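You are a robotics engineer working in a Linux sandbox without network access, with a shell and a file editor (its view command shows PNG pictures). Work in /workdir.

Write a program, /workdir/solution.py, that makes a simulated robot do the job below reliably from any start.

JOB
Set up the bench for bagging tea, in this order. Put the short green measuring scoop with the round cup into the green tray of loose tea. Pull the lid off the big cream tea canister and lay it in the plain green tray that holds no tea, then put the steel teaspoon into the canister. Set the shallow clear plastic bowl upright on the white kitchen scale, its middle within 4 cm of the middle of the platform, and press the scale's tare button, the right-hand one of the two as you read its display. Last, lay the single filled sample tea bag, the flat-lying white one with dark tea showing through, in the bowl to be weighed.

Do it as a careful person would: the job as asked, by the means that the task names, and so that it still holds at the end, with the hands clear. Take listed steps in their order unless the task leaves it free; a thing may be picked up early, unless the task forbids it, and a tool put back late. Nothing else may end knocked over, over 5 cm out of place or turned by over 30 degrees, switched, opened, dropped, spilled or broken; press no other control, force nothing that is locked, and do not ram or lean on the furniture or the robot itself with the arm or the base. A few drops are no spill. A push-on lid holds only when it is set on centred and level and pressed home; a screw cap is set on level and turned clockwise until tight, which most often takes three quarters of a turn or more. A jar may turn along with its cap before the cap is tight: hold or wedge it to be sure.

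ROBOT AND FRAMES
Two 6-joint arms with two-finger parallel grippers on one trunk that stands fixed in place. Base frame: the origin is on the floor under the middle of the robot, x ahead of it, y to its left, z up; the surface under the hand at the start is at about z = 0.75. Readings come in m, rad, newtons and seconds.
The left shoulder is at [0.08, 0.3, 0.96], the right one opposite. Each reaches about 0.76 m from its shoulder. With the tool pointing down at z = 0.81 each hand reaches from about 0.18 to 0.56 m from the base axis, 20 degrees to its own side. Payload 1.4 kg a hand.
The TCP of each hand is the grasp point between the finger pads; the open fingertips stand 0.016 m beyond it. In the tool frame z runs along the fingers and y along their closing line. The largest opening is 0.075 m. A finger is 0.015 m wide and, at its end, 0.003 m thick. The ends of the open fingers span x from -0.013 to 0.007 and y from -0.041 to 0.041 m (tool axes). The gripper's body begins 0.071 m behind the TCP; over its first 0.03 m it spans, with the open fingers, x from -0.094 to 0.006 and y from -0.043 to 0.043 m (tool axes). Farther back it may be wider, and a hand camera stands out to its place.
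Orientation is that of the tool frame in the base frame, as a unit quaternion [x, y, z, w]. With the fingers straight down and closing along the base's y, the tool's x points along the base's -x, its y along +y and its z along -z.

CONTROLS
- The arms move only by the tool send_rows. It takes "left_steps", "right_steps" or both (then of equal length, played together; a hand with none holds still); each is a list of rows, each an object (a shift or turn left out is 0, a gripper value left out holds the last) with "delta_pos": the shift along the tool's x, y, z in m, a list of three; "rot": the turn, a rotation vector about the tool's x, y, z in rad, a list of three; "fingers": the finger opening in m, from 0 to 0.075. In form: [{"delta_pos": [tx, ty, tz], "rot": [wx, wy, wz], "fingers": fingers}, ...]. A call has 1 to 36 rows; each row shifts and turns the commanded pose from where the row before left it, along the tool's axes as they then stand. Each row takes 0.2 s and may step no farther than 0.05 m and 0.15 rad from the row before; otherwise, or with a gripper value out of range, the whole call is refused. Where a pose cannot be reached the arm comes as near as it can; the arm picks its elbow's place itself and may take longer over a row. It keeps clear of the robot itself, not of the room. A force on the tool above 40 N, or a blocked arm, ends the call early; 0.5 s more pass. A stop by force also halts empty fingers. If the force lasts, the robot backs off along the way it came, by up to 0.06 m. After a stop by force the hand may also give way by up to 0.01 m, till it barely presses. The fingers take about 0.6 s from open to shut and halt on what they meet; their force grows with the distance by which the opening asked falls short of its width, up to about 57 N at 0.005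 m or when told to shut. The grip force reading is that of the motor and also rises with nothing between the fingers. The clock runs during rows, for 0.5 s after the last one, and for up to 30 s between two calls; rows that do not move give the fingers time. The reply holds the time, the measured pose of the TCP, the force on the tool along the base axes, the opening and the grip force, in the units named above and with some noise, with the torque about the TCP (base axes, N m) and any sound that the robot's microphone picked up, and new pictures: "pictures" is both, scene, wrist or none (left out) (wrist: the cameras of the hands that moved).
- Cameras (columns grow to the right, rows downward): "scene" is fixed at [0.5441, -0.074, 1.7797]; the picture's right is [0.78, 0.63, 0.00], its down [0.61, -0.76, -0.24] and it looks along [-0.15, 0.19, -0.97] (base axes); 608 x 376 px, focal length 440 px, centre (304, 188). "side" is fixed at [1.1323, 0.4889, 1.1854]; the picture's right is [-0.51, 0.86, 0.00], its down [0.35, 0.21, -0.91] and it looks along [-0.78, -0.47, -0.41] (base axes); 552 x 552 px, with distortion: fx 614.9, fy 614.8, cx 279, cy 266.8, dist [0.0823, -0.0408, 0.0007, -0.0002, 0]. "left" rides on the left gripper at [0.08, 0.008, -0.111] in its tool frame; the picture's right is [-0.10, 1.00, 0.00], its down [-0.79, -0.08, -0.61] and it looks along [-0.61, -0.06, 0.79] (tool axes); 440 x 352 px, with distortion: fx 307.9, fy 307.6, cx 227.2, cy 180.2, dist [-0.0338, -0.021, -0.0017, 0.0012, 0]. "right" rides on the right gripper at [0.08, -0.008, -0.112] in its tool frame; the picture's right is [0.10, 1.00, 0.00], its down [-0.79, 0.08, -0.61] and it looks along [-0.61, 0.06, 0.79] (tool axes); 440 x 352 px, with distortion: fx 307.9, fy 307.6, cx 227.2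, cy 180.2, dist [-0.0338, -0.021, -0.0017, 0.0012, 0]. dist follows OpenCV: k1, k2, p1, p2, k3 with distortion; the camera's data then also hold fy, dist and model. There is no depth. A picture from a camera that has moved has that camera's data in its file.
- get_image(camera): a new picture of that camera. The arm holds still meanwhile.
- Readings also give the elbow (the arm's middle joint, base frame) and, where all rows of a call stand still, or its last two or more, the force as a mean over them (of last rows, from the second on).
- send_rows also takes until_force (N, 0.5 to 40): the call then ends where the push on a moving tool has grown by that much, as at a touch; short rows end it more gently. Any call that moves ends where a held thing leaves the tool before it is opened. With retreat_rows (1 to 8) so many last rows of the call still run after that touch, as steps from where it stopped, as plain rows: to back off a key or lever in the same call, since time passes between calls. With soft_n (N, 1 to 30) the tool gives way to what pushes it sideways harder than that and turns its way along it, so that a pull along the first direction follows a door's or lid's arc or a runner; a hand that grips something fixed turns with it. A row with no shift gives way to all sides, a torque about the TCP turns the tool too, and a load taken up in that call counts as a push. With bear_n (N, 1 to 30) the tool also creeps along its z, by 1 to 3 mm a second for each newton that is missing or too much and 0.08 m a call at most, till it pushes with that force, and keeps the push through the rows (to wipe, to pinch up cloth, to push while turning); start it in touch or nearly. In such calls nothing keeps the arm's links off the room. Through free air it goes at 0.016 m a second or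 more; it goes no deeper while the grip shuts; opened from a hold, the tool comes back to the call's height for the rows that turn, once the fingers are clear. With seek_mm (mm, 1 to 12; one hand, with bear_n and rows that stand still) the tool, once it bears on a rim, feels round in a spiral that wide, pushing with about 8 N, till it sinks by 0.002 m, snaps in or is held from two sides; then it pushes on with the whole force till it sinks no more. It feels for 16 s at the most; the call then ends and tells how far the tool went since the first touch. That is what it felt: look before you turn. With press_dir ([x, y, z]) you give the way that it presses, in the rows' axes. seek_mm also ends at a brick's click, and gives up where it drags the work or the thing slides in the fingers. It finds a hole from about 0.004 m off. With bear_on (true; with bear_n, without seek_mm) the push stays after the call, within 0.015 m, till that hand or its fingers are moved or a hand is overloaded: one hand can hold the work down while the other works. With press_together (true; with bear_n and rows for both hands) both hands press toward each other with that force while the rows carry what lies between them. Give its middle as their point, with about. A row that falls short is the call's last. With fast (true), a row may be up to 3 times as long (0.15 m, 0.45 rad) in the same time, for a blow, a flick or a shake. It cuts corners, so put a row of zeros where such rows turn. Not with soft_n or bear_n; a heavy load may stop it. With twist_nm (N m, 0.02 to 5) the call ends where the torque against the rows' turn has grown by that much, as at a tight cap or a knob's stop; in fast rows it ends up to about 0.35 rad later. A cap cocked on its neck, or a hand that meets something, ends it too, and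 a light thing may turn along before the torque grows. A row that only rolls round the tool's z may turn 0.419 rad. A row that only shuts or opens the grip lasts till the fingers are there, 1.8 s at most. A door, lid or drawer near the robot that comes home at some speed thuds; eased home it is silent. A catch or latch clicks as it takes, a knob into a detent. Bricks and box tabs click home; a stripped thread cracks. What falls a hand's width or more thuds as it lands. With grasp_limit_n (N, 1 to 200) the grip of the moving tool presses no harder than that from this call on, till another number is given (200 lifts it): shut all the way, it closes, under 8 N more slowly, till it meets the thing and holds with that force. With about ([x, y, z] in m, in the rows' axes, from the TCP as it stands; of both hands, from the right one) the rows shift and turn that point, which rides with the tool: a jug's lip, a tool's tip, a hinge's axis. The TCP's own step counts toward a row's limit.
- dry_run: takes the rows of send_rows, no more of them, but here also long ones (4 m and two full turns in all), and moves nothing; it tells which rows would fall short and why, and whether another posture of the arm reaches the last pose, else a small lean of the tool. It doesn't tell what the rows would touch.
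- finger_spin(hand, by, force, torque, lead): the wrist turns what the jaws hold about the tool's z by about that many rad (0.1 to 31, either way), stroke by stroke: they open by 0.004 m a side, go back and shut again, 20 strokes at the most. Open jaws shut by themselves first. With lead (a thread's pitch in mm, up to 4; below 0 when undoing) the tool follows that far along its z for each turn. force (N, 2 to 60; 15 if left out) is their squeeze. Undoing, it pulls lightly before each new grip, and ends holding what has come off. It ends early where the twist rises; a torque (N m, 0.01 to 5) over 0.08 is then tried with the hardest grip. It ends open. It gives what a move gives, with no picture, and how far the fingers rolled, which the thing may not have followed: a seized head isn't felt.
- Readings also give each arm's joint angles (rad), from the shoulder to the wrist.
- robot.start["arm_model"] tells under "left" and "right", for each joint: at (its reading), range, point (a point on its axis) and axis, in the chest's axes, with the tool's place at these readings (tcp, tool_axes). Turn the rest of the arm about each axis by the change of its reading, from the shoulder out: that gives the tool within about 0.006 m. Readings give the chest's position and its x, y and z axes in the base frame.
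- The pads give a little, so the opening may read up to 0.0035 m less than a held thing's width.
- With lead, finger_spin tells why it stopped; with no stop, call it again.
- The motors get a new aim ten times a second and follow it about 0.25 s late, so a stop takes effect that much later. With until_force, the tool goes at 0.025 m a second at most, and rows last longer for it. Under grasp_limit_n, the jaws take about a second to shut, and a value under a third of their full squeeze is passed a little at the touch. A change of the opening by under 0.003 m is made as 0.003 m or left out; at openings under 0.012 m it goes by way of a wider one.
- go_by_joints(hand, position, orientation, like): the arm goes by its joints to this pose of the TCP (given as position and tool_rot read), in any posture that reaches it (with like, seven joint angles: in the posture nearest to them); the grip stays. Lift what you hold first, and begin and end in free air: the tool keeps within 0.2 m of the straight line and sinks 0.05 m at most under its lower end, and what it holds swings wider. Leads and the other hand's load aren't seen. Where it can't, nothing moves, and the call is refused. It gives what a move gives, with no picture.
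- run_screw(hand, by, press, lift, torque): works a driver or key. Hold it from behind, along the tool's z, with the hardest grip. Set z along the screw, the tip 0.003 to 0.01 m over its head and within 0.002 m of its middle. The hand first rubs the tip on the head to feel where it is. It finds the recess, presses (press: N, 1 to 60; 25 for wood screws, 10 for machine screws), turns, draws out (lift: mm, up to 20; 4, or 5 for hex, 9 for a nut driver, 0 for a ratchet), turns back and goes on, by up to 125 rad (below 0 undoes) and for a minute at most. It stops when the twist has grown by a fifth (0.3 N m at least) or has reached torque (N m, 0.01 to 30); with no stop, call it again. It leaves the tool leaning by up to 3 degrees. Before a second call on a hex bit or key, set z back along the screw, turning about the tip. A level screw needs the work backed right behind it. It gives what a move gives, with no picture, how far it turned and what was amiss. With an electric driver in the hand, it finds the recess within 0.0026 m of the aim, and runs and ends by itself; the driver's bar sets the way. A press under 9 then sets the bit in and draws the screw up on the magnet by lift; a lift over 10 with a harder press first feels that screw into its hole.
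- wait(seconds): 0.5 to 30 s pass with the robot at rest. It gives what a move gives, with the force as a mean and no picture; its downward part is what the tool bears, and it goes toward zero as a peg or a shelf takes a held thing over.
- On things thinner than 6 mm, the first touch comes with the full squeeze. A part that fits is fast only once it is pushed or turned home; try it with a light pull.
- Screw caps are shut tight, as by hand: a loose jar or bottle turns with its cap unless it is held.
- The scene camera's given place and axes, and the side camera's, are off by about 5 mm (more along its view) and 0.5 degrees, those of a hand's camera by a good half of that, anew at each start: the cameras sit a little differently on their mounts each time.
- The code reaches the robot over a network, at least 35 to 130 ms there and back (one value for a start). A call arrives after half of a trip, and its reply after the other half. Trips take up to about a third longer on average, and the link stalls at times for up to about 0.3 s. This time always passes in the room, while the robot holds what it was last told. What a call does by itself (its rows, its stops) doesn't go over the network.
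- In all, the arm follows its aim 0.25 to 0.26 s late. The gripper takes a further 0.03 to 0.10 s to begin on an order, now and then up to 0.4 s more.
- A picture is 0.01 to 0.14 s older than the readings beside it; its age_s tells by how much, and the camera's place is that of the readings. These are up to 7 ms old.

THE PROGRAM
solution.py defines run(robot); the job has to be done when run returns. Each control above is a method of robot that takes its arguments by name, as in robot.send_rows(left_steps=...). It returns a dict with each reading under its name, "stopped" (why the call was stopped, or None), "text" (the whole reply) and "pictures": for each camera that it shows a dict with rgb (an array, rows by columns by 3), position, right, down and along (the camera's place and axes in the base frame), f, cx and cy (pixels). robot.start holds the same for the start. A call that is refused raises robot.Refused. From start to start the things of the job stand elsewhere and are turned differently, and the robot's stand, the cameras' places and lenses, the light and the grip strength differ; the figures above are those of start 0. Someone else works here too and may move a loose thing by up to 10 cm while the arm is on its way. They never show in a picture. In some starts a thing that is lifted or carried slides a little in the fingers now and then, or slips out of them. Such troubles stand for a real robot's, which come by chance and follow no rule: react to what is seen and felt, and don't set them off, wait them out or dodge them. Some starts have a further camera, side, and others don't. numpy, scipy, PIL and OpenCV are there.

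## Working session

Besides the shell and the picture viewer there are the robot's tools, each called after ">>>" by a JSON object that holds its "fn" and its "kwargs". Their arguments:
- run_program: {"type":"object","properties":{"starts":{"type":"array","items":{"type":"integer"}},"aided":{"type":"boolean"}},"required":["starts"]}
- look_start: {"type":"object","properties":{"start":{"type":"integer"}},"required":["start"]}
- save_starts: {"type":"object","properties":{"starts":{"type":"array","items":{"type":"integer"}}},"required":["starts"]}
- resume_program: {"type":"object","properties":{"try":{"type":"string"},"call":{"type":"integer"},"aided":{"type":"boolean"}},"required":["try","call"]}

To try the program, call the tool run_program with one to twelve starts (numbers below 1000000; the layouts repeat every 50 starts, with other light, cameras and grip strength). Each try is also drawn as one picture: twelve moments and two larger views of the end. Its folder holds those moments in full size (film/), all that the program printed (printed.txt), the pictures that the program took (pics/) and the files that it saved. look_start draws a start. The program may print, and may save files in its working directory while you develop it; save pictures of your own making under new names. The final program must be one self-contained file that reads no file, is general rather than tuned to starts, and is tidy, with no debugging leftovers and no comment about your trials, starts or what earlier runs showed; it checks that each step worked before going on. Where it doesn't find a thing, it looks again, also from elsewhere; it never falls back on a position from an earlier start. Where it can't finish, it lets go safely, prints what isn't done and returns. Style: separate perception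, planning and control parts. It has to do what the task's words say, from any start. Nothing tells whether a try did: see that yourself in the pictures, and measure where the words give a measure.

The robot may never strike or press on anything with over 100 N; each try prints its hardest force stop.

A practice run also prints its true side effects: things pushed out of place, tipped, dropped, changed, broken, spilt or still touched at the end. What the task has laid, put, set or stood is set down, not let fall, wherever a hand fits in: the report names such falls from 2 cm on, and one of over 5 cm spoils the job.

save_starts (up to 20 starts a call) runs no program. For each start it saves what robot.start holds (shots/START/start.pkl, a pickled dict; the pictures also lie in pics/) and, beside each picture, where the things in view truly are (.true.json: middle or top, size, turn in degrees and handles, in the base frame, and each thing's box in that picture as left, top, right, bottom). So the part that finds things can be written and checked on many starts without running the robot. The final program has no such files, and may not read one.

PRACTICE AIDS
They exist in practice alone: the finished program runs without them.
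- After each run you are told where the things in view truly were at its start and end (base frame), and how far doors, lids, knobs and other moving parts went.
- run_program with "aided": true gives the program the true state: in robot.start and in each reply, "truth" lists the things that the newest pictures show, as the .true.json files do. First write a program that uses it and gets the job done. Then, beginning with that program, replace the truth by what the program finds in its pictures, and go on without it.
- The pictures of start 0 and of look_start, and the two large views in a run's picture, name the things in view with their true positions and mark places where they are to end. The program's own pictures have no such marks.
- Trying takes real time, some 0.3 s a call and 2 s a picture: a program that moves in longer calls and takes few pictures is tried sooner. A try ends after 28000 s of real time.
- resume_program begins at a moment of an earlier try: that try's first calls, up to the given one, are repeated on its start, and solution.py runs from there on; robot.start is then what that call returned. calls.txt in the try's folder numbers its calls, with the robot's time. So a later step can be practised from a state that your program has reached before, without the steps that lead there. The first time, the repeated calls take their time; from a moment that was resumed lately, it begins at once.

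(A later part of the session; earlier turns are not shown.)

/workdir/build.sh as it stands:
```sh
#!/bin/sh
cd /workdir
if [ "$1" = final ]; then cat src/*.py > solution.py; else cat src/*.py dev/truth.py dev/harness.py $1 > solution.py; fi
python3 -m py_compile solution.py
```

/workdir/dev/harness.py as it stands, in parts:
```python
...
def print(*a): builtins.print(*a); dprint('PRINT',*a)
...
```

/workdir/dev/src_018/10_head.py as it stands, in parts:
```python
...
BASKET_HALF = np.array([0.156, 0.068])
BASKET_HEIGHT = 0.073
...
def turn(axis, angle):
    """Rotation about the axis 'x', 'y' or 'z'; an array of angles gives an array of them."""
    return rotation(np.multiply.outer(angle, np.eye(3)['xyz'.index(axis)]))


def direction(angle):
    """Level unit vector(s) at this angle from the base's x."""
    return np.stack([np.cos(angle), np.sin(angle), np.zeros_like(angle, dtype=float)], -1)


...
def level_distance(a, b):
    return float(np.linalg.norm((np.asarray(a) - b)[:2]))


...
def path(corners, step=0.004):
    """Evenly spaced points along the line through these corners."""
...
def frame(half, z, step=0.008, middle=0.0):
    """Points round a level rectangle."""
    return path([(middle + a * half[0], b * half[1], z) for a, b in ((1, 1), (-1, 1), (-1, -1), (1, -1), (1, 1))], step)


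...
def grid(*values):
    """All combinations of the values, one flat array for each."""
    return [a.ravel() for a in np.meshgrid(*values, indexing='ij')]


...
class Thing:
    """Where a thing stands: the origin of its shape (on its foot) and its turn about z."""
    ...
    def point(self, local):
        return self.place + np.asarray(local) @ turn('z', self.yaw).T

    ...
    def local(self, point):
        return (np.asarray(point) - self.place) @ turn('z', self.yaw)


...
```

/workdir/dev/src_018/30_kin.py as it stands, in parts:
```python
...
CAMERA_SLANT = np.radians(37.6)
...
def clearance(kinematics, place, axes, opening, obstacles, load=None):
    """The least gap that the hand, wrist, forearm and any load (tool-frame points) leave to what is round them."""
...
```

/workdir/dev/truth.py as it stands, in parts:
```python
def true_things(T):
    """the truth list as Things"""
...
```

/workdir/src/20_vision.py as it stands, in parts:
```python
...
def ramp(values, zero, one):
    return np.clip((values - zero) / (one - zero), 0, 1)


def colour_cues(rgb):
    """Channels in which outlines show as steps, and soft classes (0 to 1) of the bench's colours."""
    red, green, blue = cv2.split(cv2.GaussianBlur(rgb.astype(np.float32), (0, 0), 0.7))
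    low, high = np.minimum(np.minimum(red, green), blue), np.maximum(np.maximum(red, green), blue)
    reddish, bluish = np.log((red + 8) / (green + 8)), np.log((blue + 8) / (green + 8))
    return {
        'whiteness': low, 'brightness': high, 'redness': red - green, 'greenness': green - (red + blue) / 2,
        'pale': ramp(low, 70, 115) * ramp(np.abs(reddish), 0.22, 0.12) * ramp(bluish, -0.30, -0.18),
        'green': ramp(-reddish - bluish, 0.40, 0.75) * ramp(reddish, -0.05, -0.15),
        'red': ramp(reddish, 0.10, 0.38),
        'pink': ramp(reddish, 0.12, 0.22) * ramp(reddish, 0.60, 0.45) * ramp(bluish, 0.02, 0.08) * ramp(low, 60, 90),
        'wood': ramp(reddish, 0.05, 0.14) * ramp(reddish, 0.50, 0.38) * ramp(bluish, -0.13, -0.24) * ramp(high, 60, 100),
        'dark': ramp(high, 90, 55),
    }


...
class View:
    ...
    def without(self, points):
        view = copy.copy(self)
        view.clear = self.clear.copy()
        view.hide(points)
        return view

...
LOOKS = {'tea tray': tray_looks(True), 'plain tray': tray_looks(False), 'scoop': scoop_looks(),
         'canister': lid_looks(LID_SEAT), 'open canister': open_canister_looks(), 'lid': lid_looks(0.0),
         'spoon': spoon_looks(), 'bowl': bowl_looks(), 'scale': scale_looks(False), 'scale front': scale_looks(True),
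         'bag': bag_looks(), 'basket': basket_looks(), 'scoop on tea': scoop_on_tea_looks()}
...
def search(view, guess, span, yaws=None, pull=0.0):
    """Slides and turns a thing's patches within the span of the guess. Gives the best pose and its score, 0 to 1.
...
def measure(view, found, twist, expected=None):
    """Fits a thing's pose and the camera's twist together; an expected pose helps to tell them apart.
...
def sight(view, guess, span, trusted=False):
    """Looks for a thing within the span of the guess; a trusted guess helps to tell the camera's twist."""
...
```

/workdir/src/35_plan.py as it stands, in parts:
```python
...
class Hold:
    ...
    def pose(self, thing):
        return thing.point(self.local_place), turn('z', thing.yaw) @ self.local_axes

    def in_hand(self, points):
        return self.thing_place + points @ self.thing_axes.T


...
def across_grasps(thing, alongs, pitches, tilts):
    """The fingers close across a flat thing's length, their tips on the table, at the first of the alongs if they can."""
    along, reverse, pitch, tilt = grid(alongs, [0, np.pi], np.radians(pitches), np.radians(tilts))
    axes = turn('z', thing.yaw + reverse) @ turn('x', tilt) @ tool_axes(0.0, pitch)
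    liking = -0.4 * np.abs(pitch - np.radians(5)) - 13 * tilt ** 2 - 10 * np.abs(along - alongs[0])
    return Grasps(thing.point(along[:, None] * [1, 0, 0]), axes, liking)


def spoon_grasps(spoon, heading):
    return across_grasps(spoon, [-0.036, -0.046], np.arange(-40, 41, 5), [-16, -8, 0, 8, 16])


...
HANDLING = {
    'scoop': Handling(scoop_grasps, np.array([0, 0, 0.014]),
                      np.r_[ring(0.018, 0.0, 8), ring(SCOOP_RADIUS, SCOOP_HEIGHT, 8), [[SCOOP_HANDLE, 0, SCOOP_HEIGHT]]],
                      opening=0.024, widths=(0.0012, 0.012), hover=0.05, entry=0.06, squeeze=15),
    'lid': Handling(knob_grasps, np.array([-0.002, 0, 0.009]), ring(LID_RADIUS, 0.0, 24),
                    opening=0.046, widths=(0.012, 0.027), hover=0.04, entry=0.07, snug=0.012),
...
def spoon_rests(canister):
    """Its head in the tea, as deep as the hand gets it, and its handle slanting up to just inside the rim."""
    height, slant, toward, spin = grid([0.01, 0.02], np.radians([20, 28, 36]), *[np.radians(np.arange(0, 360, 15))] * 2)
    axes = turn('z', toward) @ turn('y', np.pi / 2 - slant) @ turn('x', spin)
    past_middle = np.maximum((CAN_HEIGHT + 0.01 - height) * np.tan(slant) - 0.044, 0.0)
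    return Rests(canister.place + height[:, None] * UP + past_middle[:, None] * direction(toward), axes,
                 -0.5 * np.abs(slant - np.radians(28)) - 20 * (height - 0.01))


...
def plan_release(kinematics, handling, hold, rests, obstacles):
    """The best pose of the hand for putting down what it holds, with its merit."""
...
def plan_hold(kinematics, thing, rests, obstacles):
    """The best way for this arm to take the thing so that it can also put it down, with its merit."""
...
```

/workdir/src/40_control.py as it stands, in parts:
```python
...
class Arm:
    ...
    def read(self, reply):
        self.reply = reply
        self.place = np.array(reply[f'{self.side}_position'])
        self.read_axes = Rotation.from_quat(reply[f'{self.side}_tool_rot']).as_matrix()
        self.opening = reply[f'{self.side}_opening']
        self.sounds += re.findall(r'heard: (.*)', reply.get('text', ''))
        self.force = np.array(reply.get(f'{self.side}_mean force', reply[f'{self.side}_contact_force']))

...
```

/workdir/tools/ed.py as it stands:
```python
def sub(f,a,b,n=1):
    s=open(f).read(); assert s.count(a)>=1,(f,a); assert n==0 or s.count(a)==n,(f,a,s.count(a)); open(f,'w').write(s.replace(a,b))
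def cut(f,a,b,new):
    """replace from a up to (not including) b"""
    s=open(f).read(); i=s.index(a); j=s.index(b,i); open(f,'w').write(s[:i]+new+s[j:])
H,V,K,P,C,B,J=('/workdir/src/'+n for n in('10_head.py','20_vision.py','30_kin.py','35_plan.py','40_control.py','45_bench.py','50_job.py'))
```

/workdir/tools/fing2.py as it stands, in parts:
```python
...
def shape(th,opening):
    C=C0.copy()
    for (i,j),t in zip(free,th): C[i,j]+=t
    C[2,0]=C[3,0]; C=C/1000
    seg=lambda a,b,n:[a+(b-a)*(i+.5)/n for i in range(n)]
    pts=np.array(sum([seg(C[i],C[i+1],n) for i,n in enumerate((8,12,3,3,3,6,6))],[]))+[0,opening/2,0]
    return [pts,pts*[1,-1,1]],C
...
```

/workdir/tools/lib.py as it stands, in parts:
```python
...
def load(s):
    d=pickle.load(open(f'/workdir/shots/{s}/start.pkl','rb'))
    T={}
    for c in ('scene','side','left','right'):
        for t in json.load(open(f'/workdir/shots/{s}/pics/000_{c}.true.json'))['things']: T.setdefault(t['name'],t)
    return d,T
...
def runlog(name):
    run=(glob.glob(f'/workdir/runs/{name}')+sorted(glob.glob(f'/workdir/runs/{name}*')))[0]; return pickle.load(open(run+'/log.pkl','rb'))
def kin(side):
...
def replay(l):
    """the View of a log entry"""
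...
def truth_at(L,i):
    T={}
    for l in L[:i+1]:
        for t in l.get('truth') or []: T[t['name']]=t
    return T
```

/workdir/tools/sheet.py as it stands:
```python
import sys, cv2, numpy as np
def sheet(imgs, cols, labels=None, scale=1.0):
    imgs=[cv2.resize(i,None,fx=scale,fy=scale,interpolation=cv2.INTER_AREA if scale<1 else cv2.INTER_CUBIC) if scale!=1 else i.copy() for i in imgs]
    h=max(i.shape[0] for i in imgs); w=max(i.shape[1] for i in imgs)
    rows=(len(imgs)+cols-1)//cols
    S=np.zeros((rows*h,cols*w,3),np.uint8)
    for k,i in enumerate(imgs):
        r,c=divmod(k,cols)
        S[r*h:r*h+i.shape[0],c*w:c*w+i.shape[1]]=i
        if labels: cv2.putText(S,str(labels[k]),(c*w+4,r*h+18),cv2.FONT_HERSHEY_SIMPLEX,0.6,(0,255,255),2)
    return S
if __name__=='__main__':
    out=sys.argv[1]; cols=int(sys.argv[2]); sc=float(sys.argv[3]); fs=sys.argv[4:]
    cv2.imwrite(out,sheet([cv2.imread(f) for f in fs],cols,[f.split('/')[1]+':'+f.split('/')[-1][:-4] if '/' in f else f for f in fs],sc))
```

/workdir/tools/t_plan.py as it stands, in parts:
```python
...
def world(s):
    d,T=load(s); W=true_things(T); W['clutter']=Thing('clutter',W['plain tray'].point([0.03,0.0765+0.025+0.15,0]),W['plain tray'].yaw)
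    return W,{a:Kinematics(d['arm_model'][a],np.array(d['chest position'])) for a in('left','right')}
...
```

View /workdir/view/a.png

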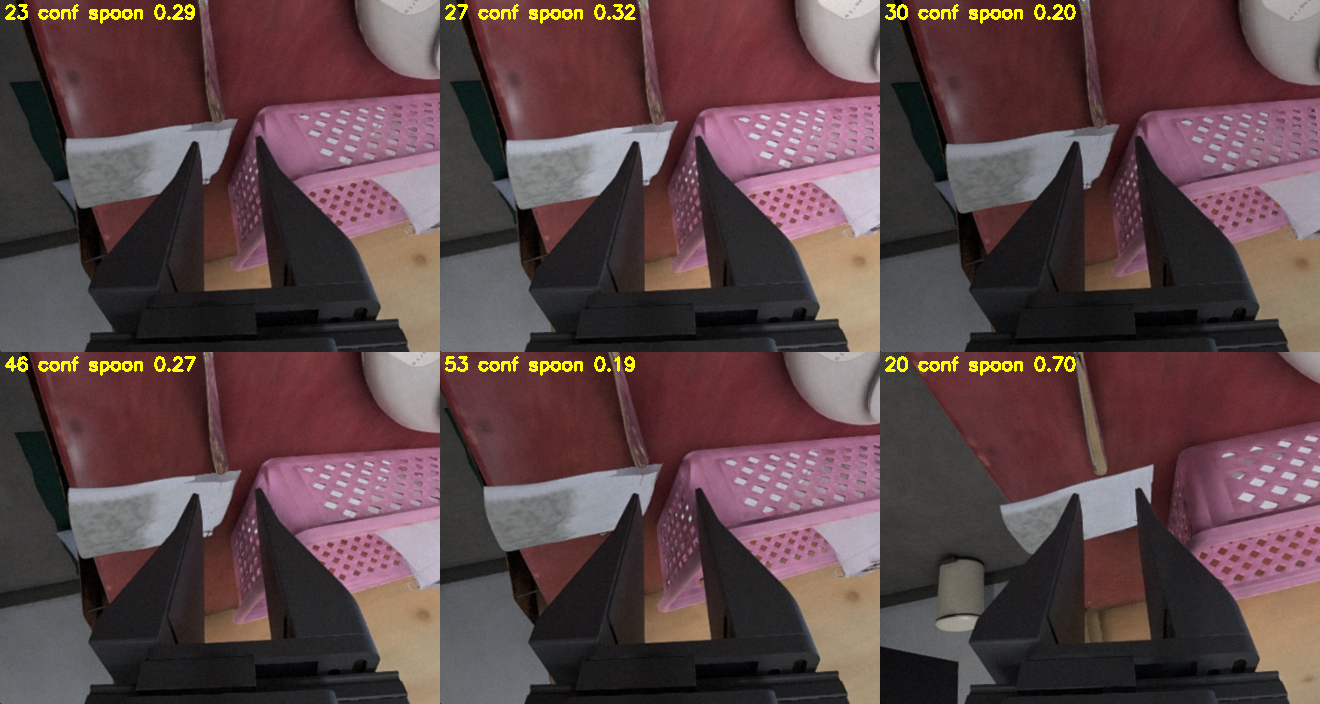

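```bash
cd /workdir/tools && cat > t_red.py <<'EOF'
from lib import *
import lib
_cc=lib.colour_cues
def variant(mode,ratio):
    def cc(rgb):
        c=_cc(rgb)
        red, green, blue = cv2.split(cv2.GaussianBlur(rgb.astype(np.float32), (0, 0), 0.7))
        reddish=np.log((red + 8) / (green + 8))
        if mode:
            clos=cv2.morphologyEx(np.minimum(reddish,0.8),cv2.MORPH_CLOSE,np.ones((mode,mode)))
            c['red']=c['red']*ramp(reddish-clos,-0.30,-0.12)
        if ratio==1: c['redness']=80*reddish
        if ratio==2: c['redness']=80*np.log((red + 8) / ((green+blue)/2 + 8))
        return c
    return cc
rows=[]
LOOKS['spoon'].sure=0
for run in sorted(glob.glob('/workdir/runs/01[4-9]_*')+glob.glob('/workdir/runs/02*_*')):
    if not os.path.exists(run+'/log.pkl'): continue
    L=pickle.load(open(run+'/log.pkl','rb'))
    for i,l in enumerate(L):
        for x in l.get('sights',[]):
            if x[0]=='spoon' and l['cam']!='scene' and x[3]==0.016:
                T=truth_at(L,i); g=Thing('spoon',x[1],x[2]); out=[]; t=true_things(T)['spoon']
                for m,r in ((0,0),(31,1),(31,2)):
                    lib.colour_cues=variant(m,r); v=replay(l)
                    f,sc=search(v,g,0.016,g.yaw+np.radians([-4,0,4]),pull=0.25); s,seen=measure(v,f,np.zeros(3),g)
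                    out.append(np.r_[sc,s.quality,1000*t.local(s.thing.point([-0.036,0,0]))[:2]+[36,0]])
                out=np.array(out); rows.append(out)
                if out[:,1].min()<0.62 or np.ptp(out[:,3])>1 or np.ptp(out[:,2])>4: print(run[14:],i,out.ravel().round(2))
A=np.array(rows); print(len(A)); print(A.mean(0)); print(A.std(0)); print(A.min(0))
EOF
time python3 t_red.py
```

```text
014_start11 17 [  0.69   0.88 -10.02  -2.56   0.69   0.94  -4.47  -2.89   0.69   0.94  -4.88  -2.83]
014_start14 23 [ 0.9   0.9   0.76 -0.28  0.91  0.78 -3.75  0.12  0.91  0.79 -3.63  0.14]
015_start11 17 [  0.69   0.86 -10.27  -2.76   0.69   0.94  -4.07  -3.07   0.69   0.94  -4.68  -2.96]
015_start14 17 [  0.68   0.9  -30.37   7.35   0.69   0.93 -22.07   7.32   0.69   0.98 -23.53   7.31]
016_start22 17 [  0.69   0.8  -15.73 -15.4    0.69   0.83  -9.06 -15.39   0.69   0.83  -8.81 -15.44]
016_start23 17 [  0.92   0.85   4.89 -10.25   0.93   0.84  -5.29  -9.91   0.93   0.84  -5.31  -9.86]
016_start27 17 [  0.92   0.77  -1.58 -11.84   0.92   0.88  -6.07 -11.62   0.92   0.88  -5.64 -11.65]
016_start30 17 [  0.88   0.78   1.18 -20.53   0.9    0.89  -8.03 -20.71   0.9    0.84  -8.02 -20.7 ]
018_start50 17 [  0.7    0.84 -27.28   6.04   0.7    0.9  -20.18   5.86   0.7    0.92 -20.02   5.97]
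019_start53 23 [  0.9    0.81   3.73 -22.53   0.9    0.82  -5.97 -22.64   0.9    0.76   1.61 -22.81]
019_start53 30 [  0.83   0.59   2.57 -24.19   0.92   0.8    1.22 -24.04   0.92   0.81   1.54 -24.  ]
021_start28 23 [ 0.84  0.74  6.55 -4.3   0.86  0.76 18.45 -4.56  0.86  0.76 17.96 -4.56]
021_start28 26 [ 0.85  0.77 11.59 -4.38  0.86  0.83 16.44 -4.4   0.86  0.83 16.27 -4.42]
021_start28 29 [ 0.85  0.67 12.02 -5.56  0.86  0.85 16.04 -5.39  0.86  0.85 15.83 -5.37]
021_start7 8 [  0.9    0.86   1.69 -18.39   0.91   0.8   -2.99 -18.24   0.91   0.81  -0.63 -18.13]
021_start7 20 [  0.72   0.65 -26.47 -18.27   0.72   0.74 -21.32 -18.75   0.72   0.72 -22.01 -18.74]
021_start7 23 [  0.71   0.74 -26.28 -16.17   0.72   0.9  -19.09 -16.6    0.72   0.92 -18.22 -16.64]
021_start7 26 [  0.67   0.98 -17.06 -17.16   0.68   0.77 -21.44 -17.06   0.68   0.77 -22.43 -17.03]
021_start7 29 [  0.67   1.   -16.79 -17.78   0.67   0.95  -9.61 -17.89   0.67   0.95 -10.03 -17.89]
021_start7 32 [  0.7    0.73 -24.57 -17.59   0.71   0.88 -16.17 -17.76   0.71   0.9  -16.32 -17.76]
021_start7 38 [  0.88   0.83  -3.97 -14.17   0.87   0.79 -10.91 -13.4    0.87   0.8  -10.57 -13.43]
022_start17 17 [ 0.66  0.77  2.56 -4.9   0.69  1.   -2.7  -4.78  0.69  1.   -2.61 -4.75]
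022_start17 26 [ 0.54  0.5  -0.55 -5.98  0.68  1.    3.13 -7.05  0.68  1.    3.39 -7.04]
022_start17 28 [ 0.55  0.49 -1.3  -6.1   0.68  1.    2.17 -7.17  0.68  1.    2.42 -7.26]
022_start17 31 [ 0.54  0.53 -0.87 -6.03  0.68  1.    2.55 -7.19  0.68  1.    2.83 -7.22]
022_start17 33 [ 0.55  0.44 -1.53 -6.2   0.69  1.    2.57 -7.13  0.69  1.    2.68 -7.17]
022_start17 35 [ 0.54  0.64  2.85 -5.2   0.68  1.    2.6  -6.3   0.68  1.    2.79 -6.34]
022_start17 39 [ 0.57  0.48 -2.22 -6.02  0.69  1.    3.21 -7.29  0.69  1.    2.54 -7.33]
022_start17 41 [ 0.56  0.44 -2.72 -6.23  0.7   1.    2.42 -7.39  0.7   1.    2.51 -7.46]
022_start17 43 [  0.57   0.34 -23.54  -6.01   0.69   1.     2.37  -7.25   0.69   1.     2.48  -7.27]
022_start17 48 [ 0.59  0.28  0.24 -0.18  0.69  1.    1.39 -5.09  0.69  1.    1.45 -5.1 ]
022_start17 51 [ 0.51  0.37 -6.91 -5.05  0.69  1.   -1.8  -4.8   0.69  1.   -1.49 -4.9 ]
022_start17 55 [  0.51   0.24   1.13 -11.2    0.68   1.    -0.7   -5.1    0.68   1.    -0.71  -5.25]
022_start17 58 [ 0.51  0.48 -3.72 -4.99  0.68  1.   -1.3  -5.26  0.68  1.   -1.53 -5.27]
022_start17 60 [ 0.51  0.4  -5.34 -5.42  0.69  1.    0.02 -5.09  0.69  1.   -1.59 -5.14]
022_start17 62 [ 0.51  0.59 -0.5  -5.53  0.68  1.   -0.82 -5.62  0.68  1.   -0.9  -5.65]
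022_start25 14 [ 0.7   0.74  0.1  -4.12  0.7   0.94  4.1  -4.22  0.7   0.91  4.13 -4.18]
022_start25 23 [ 0.57  0.39  5.84 -4.67  0.68  0.82 -2.97 -5.02  0.68  0.84 -2.35 -5.19]
022_start25 25 [ 0.56  0.45  6.79 -5.09  0.67  0.82 -4.66 -5.13  0.67  0.8  -4.63 -5.26]
022_start25 27 [ 0.57  0.41  6.06 -4.89  0.67  0.82 -3.2  -5.11  0.67  0.84 -1.56 -5.48]
022_start25 30 [ 0.54  0.34 -1.7  -4.82  0.69  0.86 -0.89 -4.86  0.69  0.8   0.17 -5.13]
022_start25 32 [ 0.58  0.32 -9.13 -4.4   0.68  0.84 -1.73 -5.27  0.68  0.84 -2.33 -5.24]
022_start25 44 [ 0.56  0.34  2.22 -3.42  0.68  0.84 -3.37 -3.74  0.68  0.84 -3.25 -3.82]
022_start25 46 [ 0.56  0.38  4.88 -5.35  0.67  0.8  -3.46 -5.69  0.67  0.82 -3.53 -5.72]
022_start25 53 [  0.53   0.32 -11.79  -4.27   0.67   0.81  -1.29  -4.87   0.67   0.85  -1.67  -4.85]
119
[[ 0.726  0.757 -0.541 -5.006]
 [ 0.766  0.915 -0.607 -5.068]
 [ 0.766  0.917 -0.459 -5.084]]
[[0.133 0.189 9.997 6.52 ]
 [0.102 0.089 8.678 6.504]
 [0.102 0.088 8.682 6.511]]
[[  0.505   0.244 -30.373 -24.19 ]
 [  0.623   0.689 -26.273 -24.037]
 [  0.623   0.7   -25.997 -23.995]]
real	0m14.480s
user	0m13.942s
sys	0m1.476s
```

```bash
cd /workdir && cat > /tmp/e.py <<'EOF'
exec(open('/workdir/tools/ed.py').read())
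sub(V,"""    return {
        'whiteness': low, 'brightness': high, 'redness': red - green,""","""    redder_round = cv2.morphologyEx(np.minimum(reddish, 0.8), cv2.MORPH_CLOSE, np.ones((31, 31))) - reddish
    return {
        'whiteness': low, 'brightness': high, 'redness': 80 * reddish,""")
sub(V,"'red': ramp(reddish, 0.10, 0.38),","'red': ramp(reddish, 0.10, 0.38) * ramp(redder_round, 0.30, 0.12),")
EOF
cp -r src dev/src_022; python3 /tmp/e.py; cat tools/t_false.py; grep -n "'red'\|redness" src/*.py
```

```text
from t_search import *
for cam in ('scene','side'):
  res={k:[] for k in LOOKS if k!='lid'}; bias=[]
  for s in range(0,40,3):
    d,T=load(s); W=true_things(T)
    for k in res:
        v=View(d['pictures'][cam])
        for side in('left','right'):
            for pts,m in armpts(d,side): v.hide(pts,m)
        L=LOOKS[k]; row=[]
        for hidden in (0,1):
            if hidden: v.hide(W[k].point(np.concatenate([p.points for p in L.patches])),0.015)
            th,sc=search(v,k,np.array([0.28,-0.5]),np.array([0.85,0.5]),L.foot); x0=np.r_[th.place,th.yaw]
            x,P,seen,sup=fit(v,L.outlines,lambda p,x:Thing(k,x[:3],x[3]).point(p),x0,x0,np.diag(np.array([.01,.01,.0005,.1])**2),(4,3,2,2))
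            row+=[np.linalg.norm(x[:2]-W[k].place[:2]),sc,sup,seen]
            if not hidden and row[0]<0.03: bias.append(np.r_[v.project(x[:3])-v.project(W[k].place)])
        res[k].append(row)
  print(cam,'bias px',np.mean(bias,0))
  for k,r in res.items():
    r=np.array(r); g=r[(r[:,0]<0.05)]
    print(f'{k}: {len(g)}/{len(r)} true',' '.join(f'{a*100:.0f}/{b*100:.0f}' for a,b in g[np.argsort(g[:,1]*g[:,2])][:4,1:3]),'| false',' '.join(f'{a*100:.0f}/{b*100:.0f}/{c*100:.0f}' for a,b,c in r[np.argsort(-r[:,5]*r[:,6]*(r[:,7]>0.5))][:5,5:8]))
src/20_vision.py:18:        'whiteness': low, 'brightness': high, 'redness': 80 * reddish, 'greenness': green - (red + blue) / 2,
src/20_vision.py:21:        'red': ramp(reddish, 0.10, 0.38) * ramp(redder_round, 0.30, 0.12),
src/20_vision.py:158:    patches = [Patch('red', path([(-0.064, 0, 0.006), (0.02, 0, 0.006)], 0.006), False),
src/20_vision.py:159:               Patch('red', both_sides(path([(-0.064, 0.011, 0.006), (0.02, 0.011, 0.006)], 0.012))),
src/20_vision.py:160:               Patch('red', both_sides(path([(0.04, 0.007, 0.01), (0.058, 0.006, 0.01)], 0.006)), False),
src/20_vision.py:161:               Patch('red', both_sides(path([(0.03, 0.02, 0.01), (0.06, 0.022, 0.01)], 0.01)))]
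src/20_vision.py:162:    return Looks(patches, [Outline('redness', handle, -1), Outline('redness', head, -1)], 0.60)
src/20_vision.py:193:               Patch('red', both_sides(path([(-0.04, 0.046, 0.008), (0.045, 0.046, 0.008)], 0.012)))]
src/20_vision.py:200:               Patch('red', frame((0.08, 0.015), 0.05, 0.03), False)]
```

```bash
cd /workdir/tools && cat > t_red2.py <<'EOF'
from lib import *
import lib
_cc=lib.colour_cues
def old(rgb):
    c=_cc(rgb); red, green, blue = cv2.split(cv2.GaussianBlur(rgb.astype(np.float32), (0, 0), 0.7))
    c['red']=ramp(np.log((red + 8) / (green + 8)),0.10,0.38); c['redness']=red-green; return c
def half(rgb):
    c=_cc(rgb); c['red']=old(rgb)['red']; return c
for k in LOOKS: LOOKS[k].sure=0
res={}
runs=sorted(glob.glob('/workdir/runs/01[5-8]_*'))
for run in runs:
    L=pickle.load(open(run+'/log.pkl','rb'))
    for i,l in enumerate(L):
        if l['cam']=='scene' and i>0: continue
        for x in l.get('sights',[]):
            if x[0] in('spoon','bag','basket') and np.ndim(x[3])+ (np.max(x[3])>0.02):
                T=truth_at(L,i); W=true_things(T); k=x[0]; g=Thing(k,x[1],x[2]); row=[]
                if k not in W: continue
                for f in (old,half,_cc):
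                    if f is half and k!='spoon': continue
                    lib.colour_cues=f; v=replay(l)
                    if k=='bag': v=v.without(W['basket'].point(frame(BASKET_HALF - 0.005, BASKET_HEIGHT)))
                    s=sight(v,g,x[3],x[4]); 
                    v2=v.without(Thing(k,x[5],x[6]).point(np.concatenate([p.points for p in LOOKS[k].patches])*[1.1,1.3,1]))
                    s2=sight(v2,g,x[3],x[4]) if k=='spoon' else s
                    row.append([s.quality,1000*level_distance(s.thing.place,x[5]),s2.quality*(k=='spoon')])
                res.setdefault((k,l['cam']=='scene'),[]).append(row)
for key,A in res.items():
    A=np.array(A); print(key,len(A))
    for j in range(A.shape[1]): print('  true min',np.sort(A[:,j,0])[:5].round(2),'mean %.2f'%A[:,j,0].mean(),'maxdiff',np.sort(A[:,j,1])[-3:].round(1),'false',np.sort(A[:,j,2])[-5:].round(2))
EOF
time python3 t_red2.py
```

```text
Traceback (most recent call last):
  File "/workdir/tools/t_red2.py", line 13, in <module>
    L=pickle.load(open(run+'/log.pkl','rb'))
                  ~~~~^^^^^^^^^^^^^^^^^^^^^
FileNotFoundError: [Errno 2] No such file or directory: '/workdir/runs/017_start24/log.pkl'

real	4m38.135s
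user	4m37.083s
sys	0m4.197s
```

```bash
cd /workdir/tools && sed -i "s#^runs=.*#runs=sorted(glob.glob('/workdir/runs/01[68]_*'))#" t_red2.py && time timeout 560 python3 t_red2.py
```

```text
('spoon', True) 20
  true min [0.81 0.82 0.85 0.85 0.86] mean 0.92 maxdiff [0. 0. 0.] false [0.46 0.48 0.49 0.49 0.5 ]
  true min [0.79 0.79 0.82 0.85 0.86] mean 0.91 maxdiff [1.  1.2 1.8] false [0.45 0.46 0.5  0.52 0.54]
  true min [0.82 0.83 0.84 0.84 0.86] mean 0.93 maxdiff [1.  1.5 1.9] false [0.44 0.44 0.5  0.5  0.5 ]
('basket', True) 20
  true min [0.51 0.67 0.69 0.71 0.72] mean 0.85 maxdiff [0. 0. 0.] false [0. 0. 0. 0. 0.]
  true min [0.51 0.68 0.69 0.71 0.72] mean 0.85 maxdiff [0. 0. 0.] false [0. 0. 0. 0. 0.]
('bag', True) 20
  true min [0.88 0.89 0.9  0.94 0.95] mean 0.97 maxdiff [0.2 0.3 0.4] false [0. 0. 0. 0. 0.]
  true min [0.88 0.89 0.9  0.94 0.95] mean 0.97 maxdiff [0.2 0.3 0.4] false [0. 0. 0. 0. 0.]
('spoon', False) 20
  true min [0.95 0.98 1.01 1.03 1.06] mean 1.09 maxdiff [0.4 0.4 0.5] false [0.28 0.29 0.31 0.35 0.35]
  true min [0.87 0.98 1.   1.01 1.04] mean 1.06 maxdiff [2.6 3.  4.5] false [0.3  0.31 0.34 0.4  0.41]
  true min [0.88 0.98 1.01 1.03 1.03] mean 1.07 maxdiff [2.6 3.  4.5] false [0.33 0.37 0.41 0.41 0.48]
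('bag', False) 20
  true min [1.08 1.18 1.19 1.19 1.19] mean 1.19 maxdiff [0.2 0.2 0.3] false [0. 0. 0. 0. 0.]
  true min [1.08 1.18 1.19 1.19 1.19] mean 1.19 maxdiff [0.2 0.2 0.3] false [0. 0. 0. 0. 0.]
real	2m11.703s
user	2m10.535s
sys	0m3.353s
```

```bash
cd /workdir && sed -i "s/Outline('redness', head, -1)\], 0.60)/Outline('redness', head, -1)], 0.65)/" src/20_vision.py && cat tools/t_along.py
```

```text
from t_plan import *
import lib
def rests_(canister):
    height, slant, toward, spin = grid([0.01, 0.02,0.03], np.radians([20, 28, 36]), *[np.radians(np.arange(0, 360, 15))] * 2)
    axes = turn('z', toward) @ turn('y', np.pi / 2 - slant) @ turn('x', spin)
    past_middle = np.maximum((CAN_HEIGHT + 0.01 - height) * np.tan(slant) - 0.044, 0.0)
    return Rests(canister.place + height[:, None] * UP + past_middle[:, None] * direction(toward), axes,
                 -0.5 * np.abs(slant - np.radians(28)) - 20 * (height - 0.01))
for s in (0,1,2,3,4,5,6,8,11,13,14,17,19,22,25,29,30,31,36,38):
    W,K=world(s); W['canister']=Thing('open canister',W['canister'].place)
    for n in('lid','scoop'): del W[n]
    sp=W.pop('spoon'); obs=list(W.values()); r=rests_(W['canister']); out=[]; h=HANDLING['spoon']
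    for al in (-0.036,-0.026,-0.018):
        h.grasps=lambda t,hd: across_grasps(t,[al],np.arange(-40,41,5),[-8,0,8])
        v,hold,side=max(((*plan_hold(k,sp,r,obs),n) for n,k in K.items()),key=lambda x:x[0])
        if not hold: out.append('none'); continue
        p,A=hold.pose(sp); rv,rp,rA=plan_release(K[side],h,hold,r,obs); tip=(rp+hold.in_hand(h.body)@rA.T)[:,2].min()-0.75
        out.append('%s %.2f tilt%3.0f pit%3.0f h%2.0f gap%2.0f |'%(side[0],v,np.degrees(np.arcsin(A[2,1])),np.degrees(np.arcsin(A[:,2]@direction(sp.yaw))),1000*tip,1000*clearance(K[side],rp,rA,h.opening,obs)))
    print('%2d'%s,'yaw%4.0f'%np.degrees(sp.yaw),*out,flush=True)
```

```bash
cd /workdir && cat > /tmp/e.py <<'EOF'
exec(open('/workdir/tools/ed.py').read())
sub(P,"across_grasps(spoon, [-0.036, -0.046],","across_grasps(spoon, [-0.026, -0.036, -0.046],")
sub(P,"grid([0.01, 0.02], np.radians([20, 28, 36])","grid([0.01, 0.02, 0.03], np.radians([20, 28, 36])")
EOF
python3 /tmp/e.py; cd tools; cat > t_along.py <<'EOF'
from t_plan import *
for s in range(40):
    W,K=world(s); W['canister']=Thing('open canister',W['canister'].place)
    for n in('lid','scoop'): del W[n]
    sp=W.pop('spoon'); obs=list(W.values()); r=spoon_rests(W['canister']); h=HANDLING['spoon']; t0=time.process_time()
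    v,hold,side=max(((*plan_hold(k,sp,r,obs),n) for n,k in K.items()),key=lambda x:x[0]); dt=time.process_time()-t0
    p,A=hold.pose(sp); rv,rp,rA=plan_release(K[side],h,hold,r,obs); tip=(rp+hold.in_hand(h.body)@rA.T)[:,2].min()-0.75
    print('%2d'%s,'yaw%4.0f'%np.degrees(sp.yaw),'%s %.2f along%3.0f tilt%3.0f pit%3.0f cam%3.0f h%2.0f gap%2.0f %.1fs'%(side[0],v,1000*sp.local(p+A@h.pad)[0],np.degrees(np.arcsin(A[2,1])),np.degrees(np.arcsin(A[:,2]@direction(sp.yaw))),np.degrees(np.arcsin(-(A@turn('y',-CAMERA_SLANT))[2,2])),1000*tip,1000*clearance(K[side],rp,rA,h.opening,obs),dt),flush=True)
EOF
time python3 t_along.py
```

```text
 0 yaw  89 l -0.38 along-26 tilt  0 pit-15 cam 37 h20 gap14 1.5s
 1 yaw  74 l -0.76 along-26 tilt  8 pit-15 cam 37 h20 gap11 1.7s
 2 yaw   0 l -0.29 along-26 tilt  0 pit 30 cam 22 h10 gap12 1.3s
 3 yaw   0 l -0.60 along-26 tilt  0 pit 10 cam 42 h10 gap 1 2.0s
 4 yaw   0 l -0.31 along-26 tilt  0 pit 35 cam 17 h10 gap16 1.2s
 5 yaw  63 r -0.74 along-46 tilt  0 pit 20 cam 32 h30 gap15 1.4s
 6 yaw  83 l -0.74 along-36 tilt  0 pit-25 cam 27 h20 gap11 1.6s
 7 yaw   0 l -0.29 along-26 tilt  0 pit 30 cam 22 h10 gap18 1.6s
 8 yaw -94 r -0.04 along-26 tilt  0 pit -5 cam 47 h10 gap14 0.7s
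 9 yaw-104 r -0.04 along-26 tilt  0 pit -5 cam 47 h10 gap14 0.5s
10 yaw   0 l -0.29 along-26 tilt  0 pit 30 cam 22 h10 gap12 1.3s
11 yaw  62 l -0.39 along-26 tilt  8 pit -5 cam 47 h10 gap12 1.3s
12 yaw   0 l -0.29 along-26 tilt  0 pit 30 cam 22 h10 gap12 1.3s
13 yaw  94 r -0.41 along-26 tilt  0 pit -5 cam 47 h10 gap14 1.5s
14 yaw  81 r -0.78 along-46 tilt  0 pit 20 cam 32 h30 gap15 1.6s
15 yaw-113 r -0.04 along-26 tilt  0 pit -5 cam 47 h10 gap14 0.4s
16 yaw  82 l -0.64 along-46 tilt  0 pit-25 cam 27 h10 gap 9 1.9s
17 yaw 102 l -0.63 along-26 tilt  0 pit-20 cam 32 h30 gap12 1.6s
18 yaw-118 r -0.04 along-26 tilt  0 pit -5 cam 47 h10 gap14 0.3s
19 yaw   0 l -0.46 along-26 tilt  0 pit 40 cam 12 h10 gap15 1.0s
20 yaw-103 r -0.04 along-26 tilt  0 pit -5 cam 47 h10 gap14 0.4s
21 yaw   0 l -0.29 along-26 tilt  0 pit 30 cam 22 h10 gap12 1.5s
22 yaw   0 l -0.60 along-26 tilt  0 pit 10 cam 62 h10 gap13 1.4s
23 yaw   0 l -0.46 along-26 tilt  0 pit 40 cam 12 h10 gap15 1.2s
24 yaw -87 r -0.04 along-26 tilt  0 pit -5 cam 47 h10 gap14 0.6s
25 yaw  85 l -0.65 along-46 tilt  0 pit-25 cam 27 h10 gap 9 1.5s
26 yaw -97 r -0.04 along-26 tilt  0 pit -5 cam 47 h10 gap14 0.5s
27 yaw   0 l -0.28 along-26 tilt  0 pit 30 cam 22 h10 gap12 1.6s
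28 yaw -81 r -0.04 along-26 tilt  0 pit -5 cam 47 h10 gap14 0.8s
29 yaw 100 r -0.45 along-26 tilt  8 pit -5 cam 47 h10 gap12 1.5s
30 yaw   0 l -0.60 along-26 tilt  0 pit 10 cam 42 h10 gap 1 2.4s
31 yaw 102 r -0.31 along-26 tilt  0 pit -5 cam 47 h10 gap14 1.5s
32 yaw   0 l -0.31 along-26 tilt  0 pit 35 cam 17 h10 gap16 1.2s
33 yaw -85 r -0.04 along-26 tilt  0 pit -5 cam 47 h10 gap14 0.6s
34 yaw   0 l -0.29 along-26 tilt  0 pit 30 cam 22 h10 gap18 1.4s
35 yaw   0 l -0.29 along-26 tilt  0 pit 30 cam 22 h10 gap12 1.5s
36 yaw  83 r -0.25 along-26 tilt  0 pit 10 cam 62 h10 gap13 1.2s
37 yaw   0 l -0.29 along-26 tilt  0 pit 30 cam 22 h10 gap12 1.9s
38 yaw-101 r -0.04 along-26 tilt  0 pit -5 cam 47 h10 gap14 0.6s
39 yaw   0 l -0.29 along-26 tilt  0 pit 30 cam 22 h10 gap18 1.5s
real	0m54.344s
user	0m52.697s
sys	0m0.831s
```

```bash
cd /workdir && grep -h "down spoon\|left spoon" runs/018_*/out.txt runs/016_*/out.txt | sed 's/deg.*open/open/' | head -42; cat tools/brief.sh
```

```text
[128|154s]   down spoon err [ 1  1 -1] open 7.7 39.8 T[429 221 810] yaw-135 tilt52 z[751 869]
[131|158s]   left spoon err [ 2  2 60] open 26.0 0.1 T[429 222 809] yaw-133 tilt48 z[752 865]
[124|149s]   down spoon err [ 1 -2 -4] open 7.3 39.3 T[405 149 819] yaw89 tilt71 z[751 888]
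[127|153s]   left spoon err [ 2 -3 56] open 26.1 0.2 T[403 145 817] yaw87 tilt64 z[751 883]
[129|145s]   down spoon err [ 2  2 -7] open 7.0 39.4 T[363 178 810] yaw-178 tilt54 z[749 871]
[132|149s]   left spoon err [ 1  2 52] open 26.2 0.1 T[362 177 809] yaw-176 tilt54 z[749 870]
[143|161s]   down spoon err [ 0  0 -5] open 7.1 44.3 T[419 205 808] yaw86 tilt50 z[750 867]
[146|165s]   left spoon err [ 1  0 54] open 26.2 0.0 T[419 205 808] yaw86 tilt48 z[750 865]
[133|151s]   down spoon err [  1  -1 -10] open 6.9 46.4 T[459 254 810] yaw93 tilt54 z[748 871]
[136|156s]   left spoon err [ 2 -1 51] open 26.0 0.1 T[458 255 809] yaw93 tilt53 z[749 870]
[128|154s]   down spoon err [ 2  2 -2] open 7.4 40.0 T[363 185 808] yaw-167 tilt52 z[749 868]
[131|159s]   left spoon err [ 2  2 57] open 26.4 0.0 T[363 183 808] yaw-167 tilt51 z[749 867]
[126|144s]   down spoon err [ 0 -1 -1] open 7.2 43.1 T[397 247 809] yaw91 tilt53 z[748 869]
[129|148s]   left spoon err [ 0 -1 56] open 26.2 0.1 T[396 248 808] yaw91 tilt52 z[748 868]
[126|152s]   down spoon err [2 2 1] open 7.3 41.6 T[374 170 811] yaw180 tilt54 z[751 871]
[129|157s]   left spoon err [ 2  3 58] open 26.3 0.2 T[373 170 811] yaw180 tilt53 z[751 871]
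[124|138s]   down spoon err [ 0  0 -2] open 7.2 42.5 T[400 210 809] yaw91 tilt53 z[749 869]
[127|142s]   left spoon err [-1  0 56] open 26.3 0.1 T[400 211 809] yaw92 tilt52 z[750 869]
[123|144s]   down spoon err [ 2  0 15] open 7.6 38.2 T[425 288 816] yaw-143 tilt64 z[750 882]
[126|148s]   left spoon err [ 0  3 74] open 25.5 0.0 T[425 288 815] yaw-143 tilt62 z[750 881]
[119|150s]   down spoon err [2 2 7] open 8.3 34.5 T[386 184 820] yaw172 tilt72 z[750 889]
[122|154s]   left spoon err [ 1  1 64] open 26.3 0.1 T[391 184 817] yaw174 tilt68 z[749 886]
[125|151s]   down spoon err [  2  -3 -11] open 1.6 30.5 T[443 143 816] yaw108 tilt98 z[748 884]
[128|155s]   left spoon err [ 1 -2 48] open 26.5 0.0 T[444 143 815] yaw108 tilt98 z[748 883]
[123|151s]   down spoon err [ 0  0 -5] open 7.4 36.3 T[433 223 812] yaw-135 tilt54 z[751 872]
[126|155s]   left spoon err [ 1  0 55] open 26.4 0.1 T[433 224 810] yaw-131 tilt50 z[752 869]
[140|152s]   down spoon err [  0   0 -14] open 1.6 30.0 T[423 265 810] yaw-165 tilt99 z[748 871]
[143|155s]   left spoon err [-1 -1 45] open 25.4 0.1 T[425 269 808] yaw-162 tilt107 z[749 867]
[127|146s]   down spoon err [1 1 3] open 7.4 40.3 T[405 167 809] yaw-173 tilt53 z[749 870]
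[130|150s]   left spoon err [-1  1 62] open 26.5 0.0 T[404 167 809] yaw-174 tilt52 z[749 870]
[127|150s]   down spoon err [ 1  0 -7] open 7.0 34.6 T[396 194 810] yaw78 tilt55 z[748 872]
[130|154s]   left spoon err [ 1  0 52] open 26.0 0.1 T[396 195 810] yaw78 tilt54 z[748 871]
[126|143s]   down spoon err [ 1  2 -1] open 1.9 32.0 T[409 232 809] yaw-134 tilt99 z[746 871]
[129|147s]   left spoon err [ 2  3 58] open 25.5 0.0 T[408 232 808] yaw-133 tilt98 z[747 870]
[135|154s]   down spoon err [ 1  3 -9] open 7.0 31.8 T[406 249 815] yaw-167 tilt62 z[750 880]
[138|159s]   left spoon err [ 0  2 45] open 26.1 0.1 T[407 248 812] yaw-168 tilt58 z[749 876]
[124|143s]   down spoon err [ 0  0 12] open 6.7 29.6 T[357 240 839] yaw77 tilt53 z[779 899]
[127|147s]   left spoon err [ 1  0 72] open 25.8 0.1 T[359 240 820] yaw71 tilt48 z[763 878]
[132|149s]   down spoon err [0 2 8] open 7.4 43.0 T[405 266 810] yaw-136 tilt55 z[749 872]
[135|153s]   left spoon err [ 0  1 68] open 26.4 0.1 T[405 267 807] yaw-136 tilt51 z[748 866]
#!/bin/sh
# brief.sh RUNPREFIX [pattern]
for f in /workdir/runs/$1*/out.txt; do echo "== $(basename $(dirname $f))"; grep -E "${2:-MOVED|STOPPED|SHORT|ROUTE|Trouble|Not done|VERDICT|Traceback|Error|FAIL|thud}" $f | grep -v "MOVED sample tea bag.*tilt" | cut -c1-${3:-170}; done
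```

```bash
cd /workdir && ./build.sh
```

```text
(no output)
```

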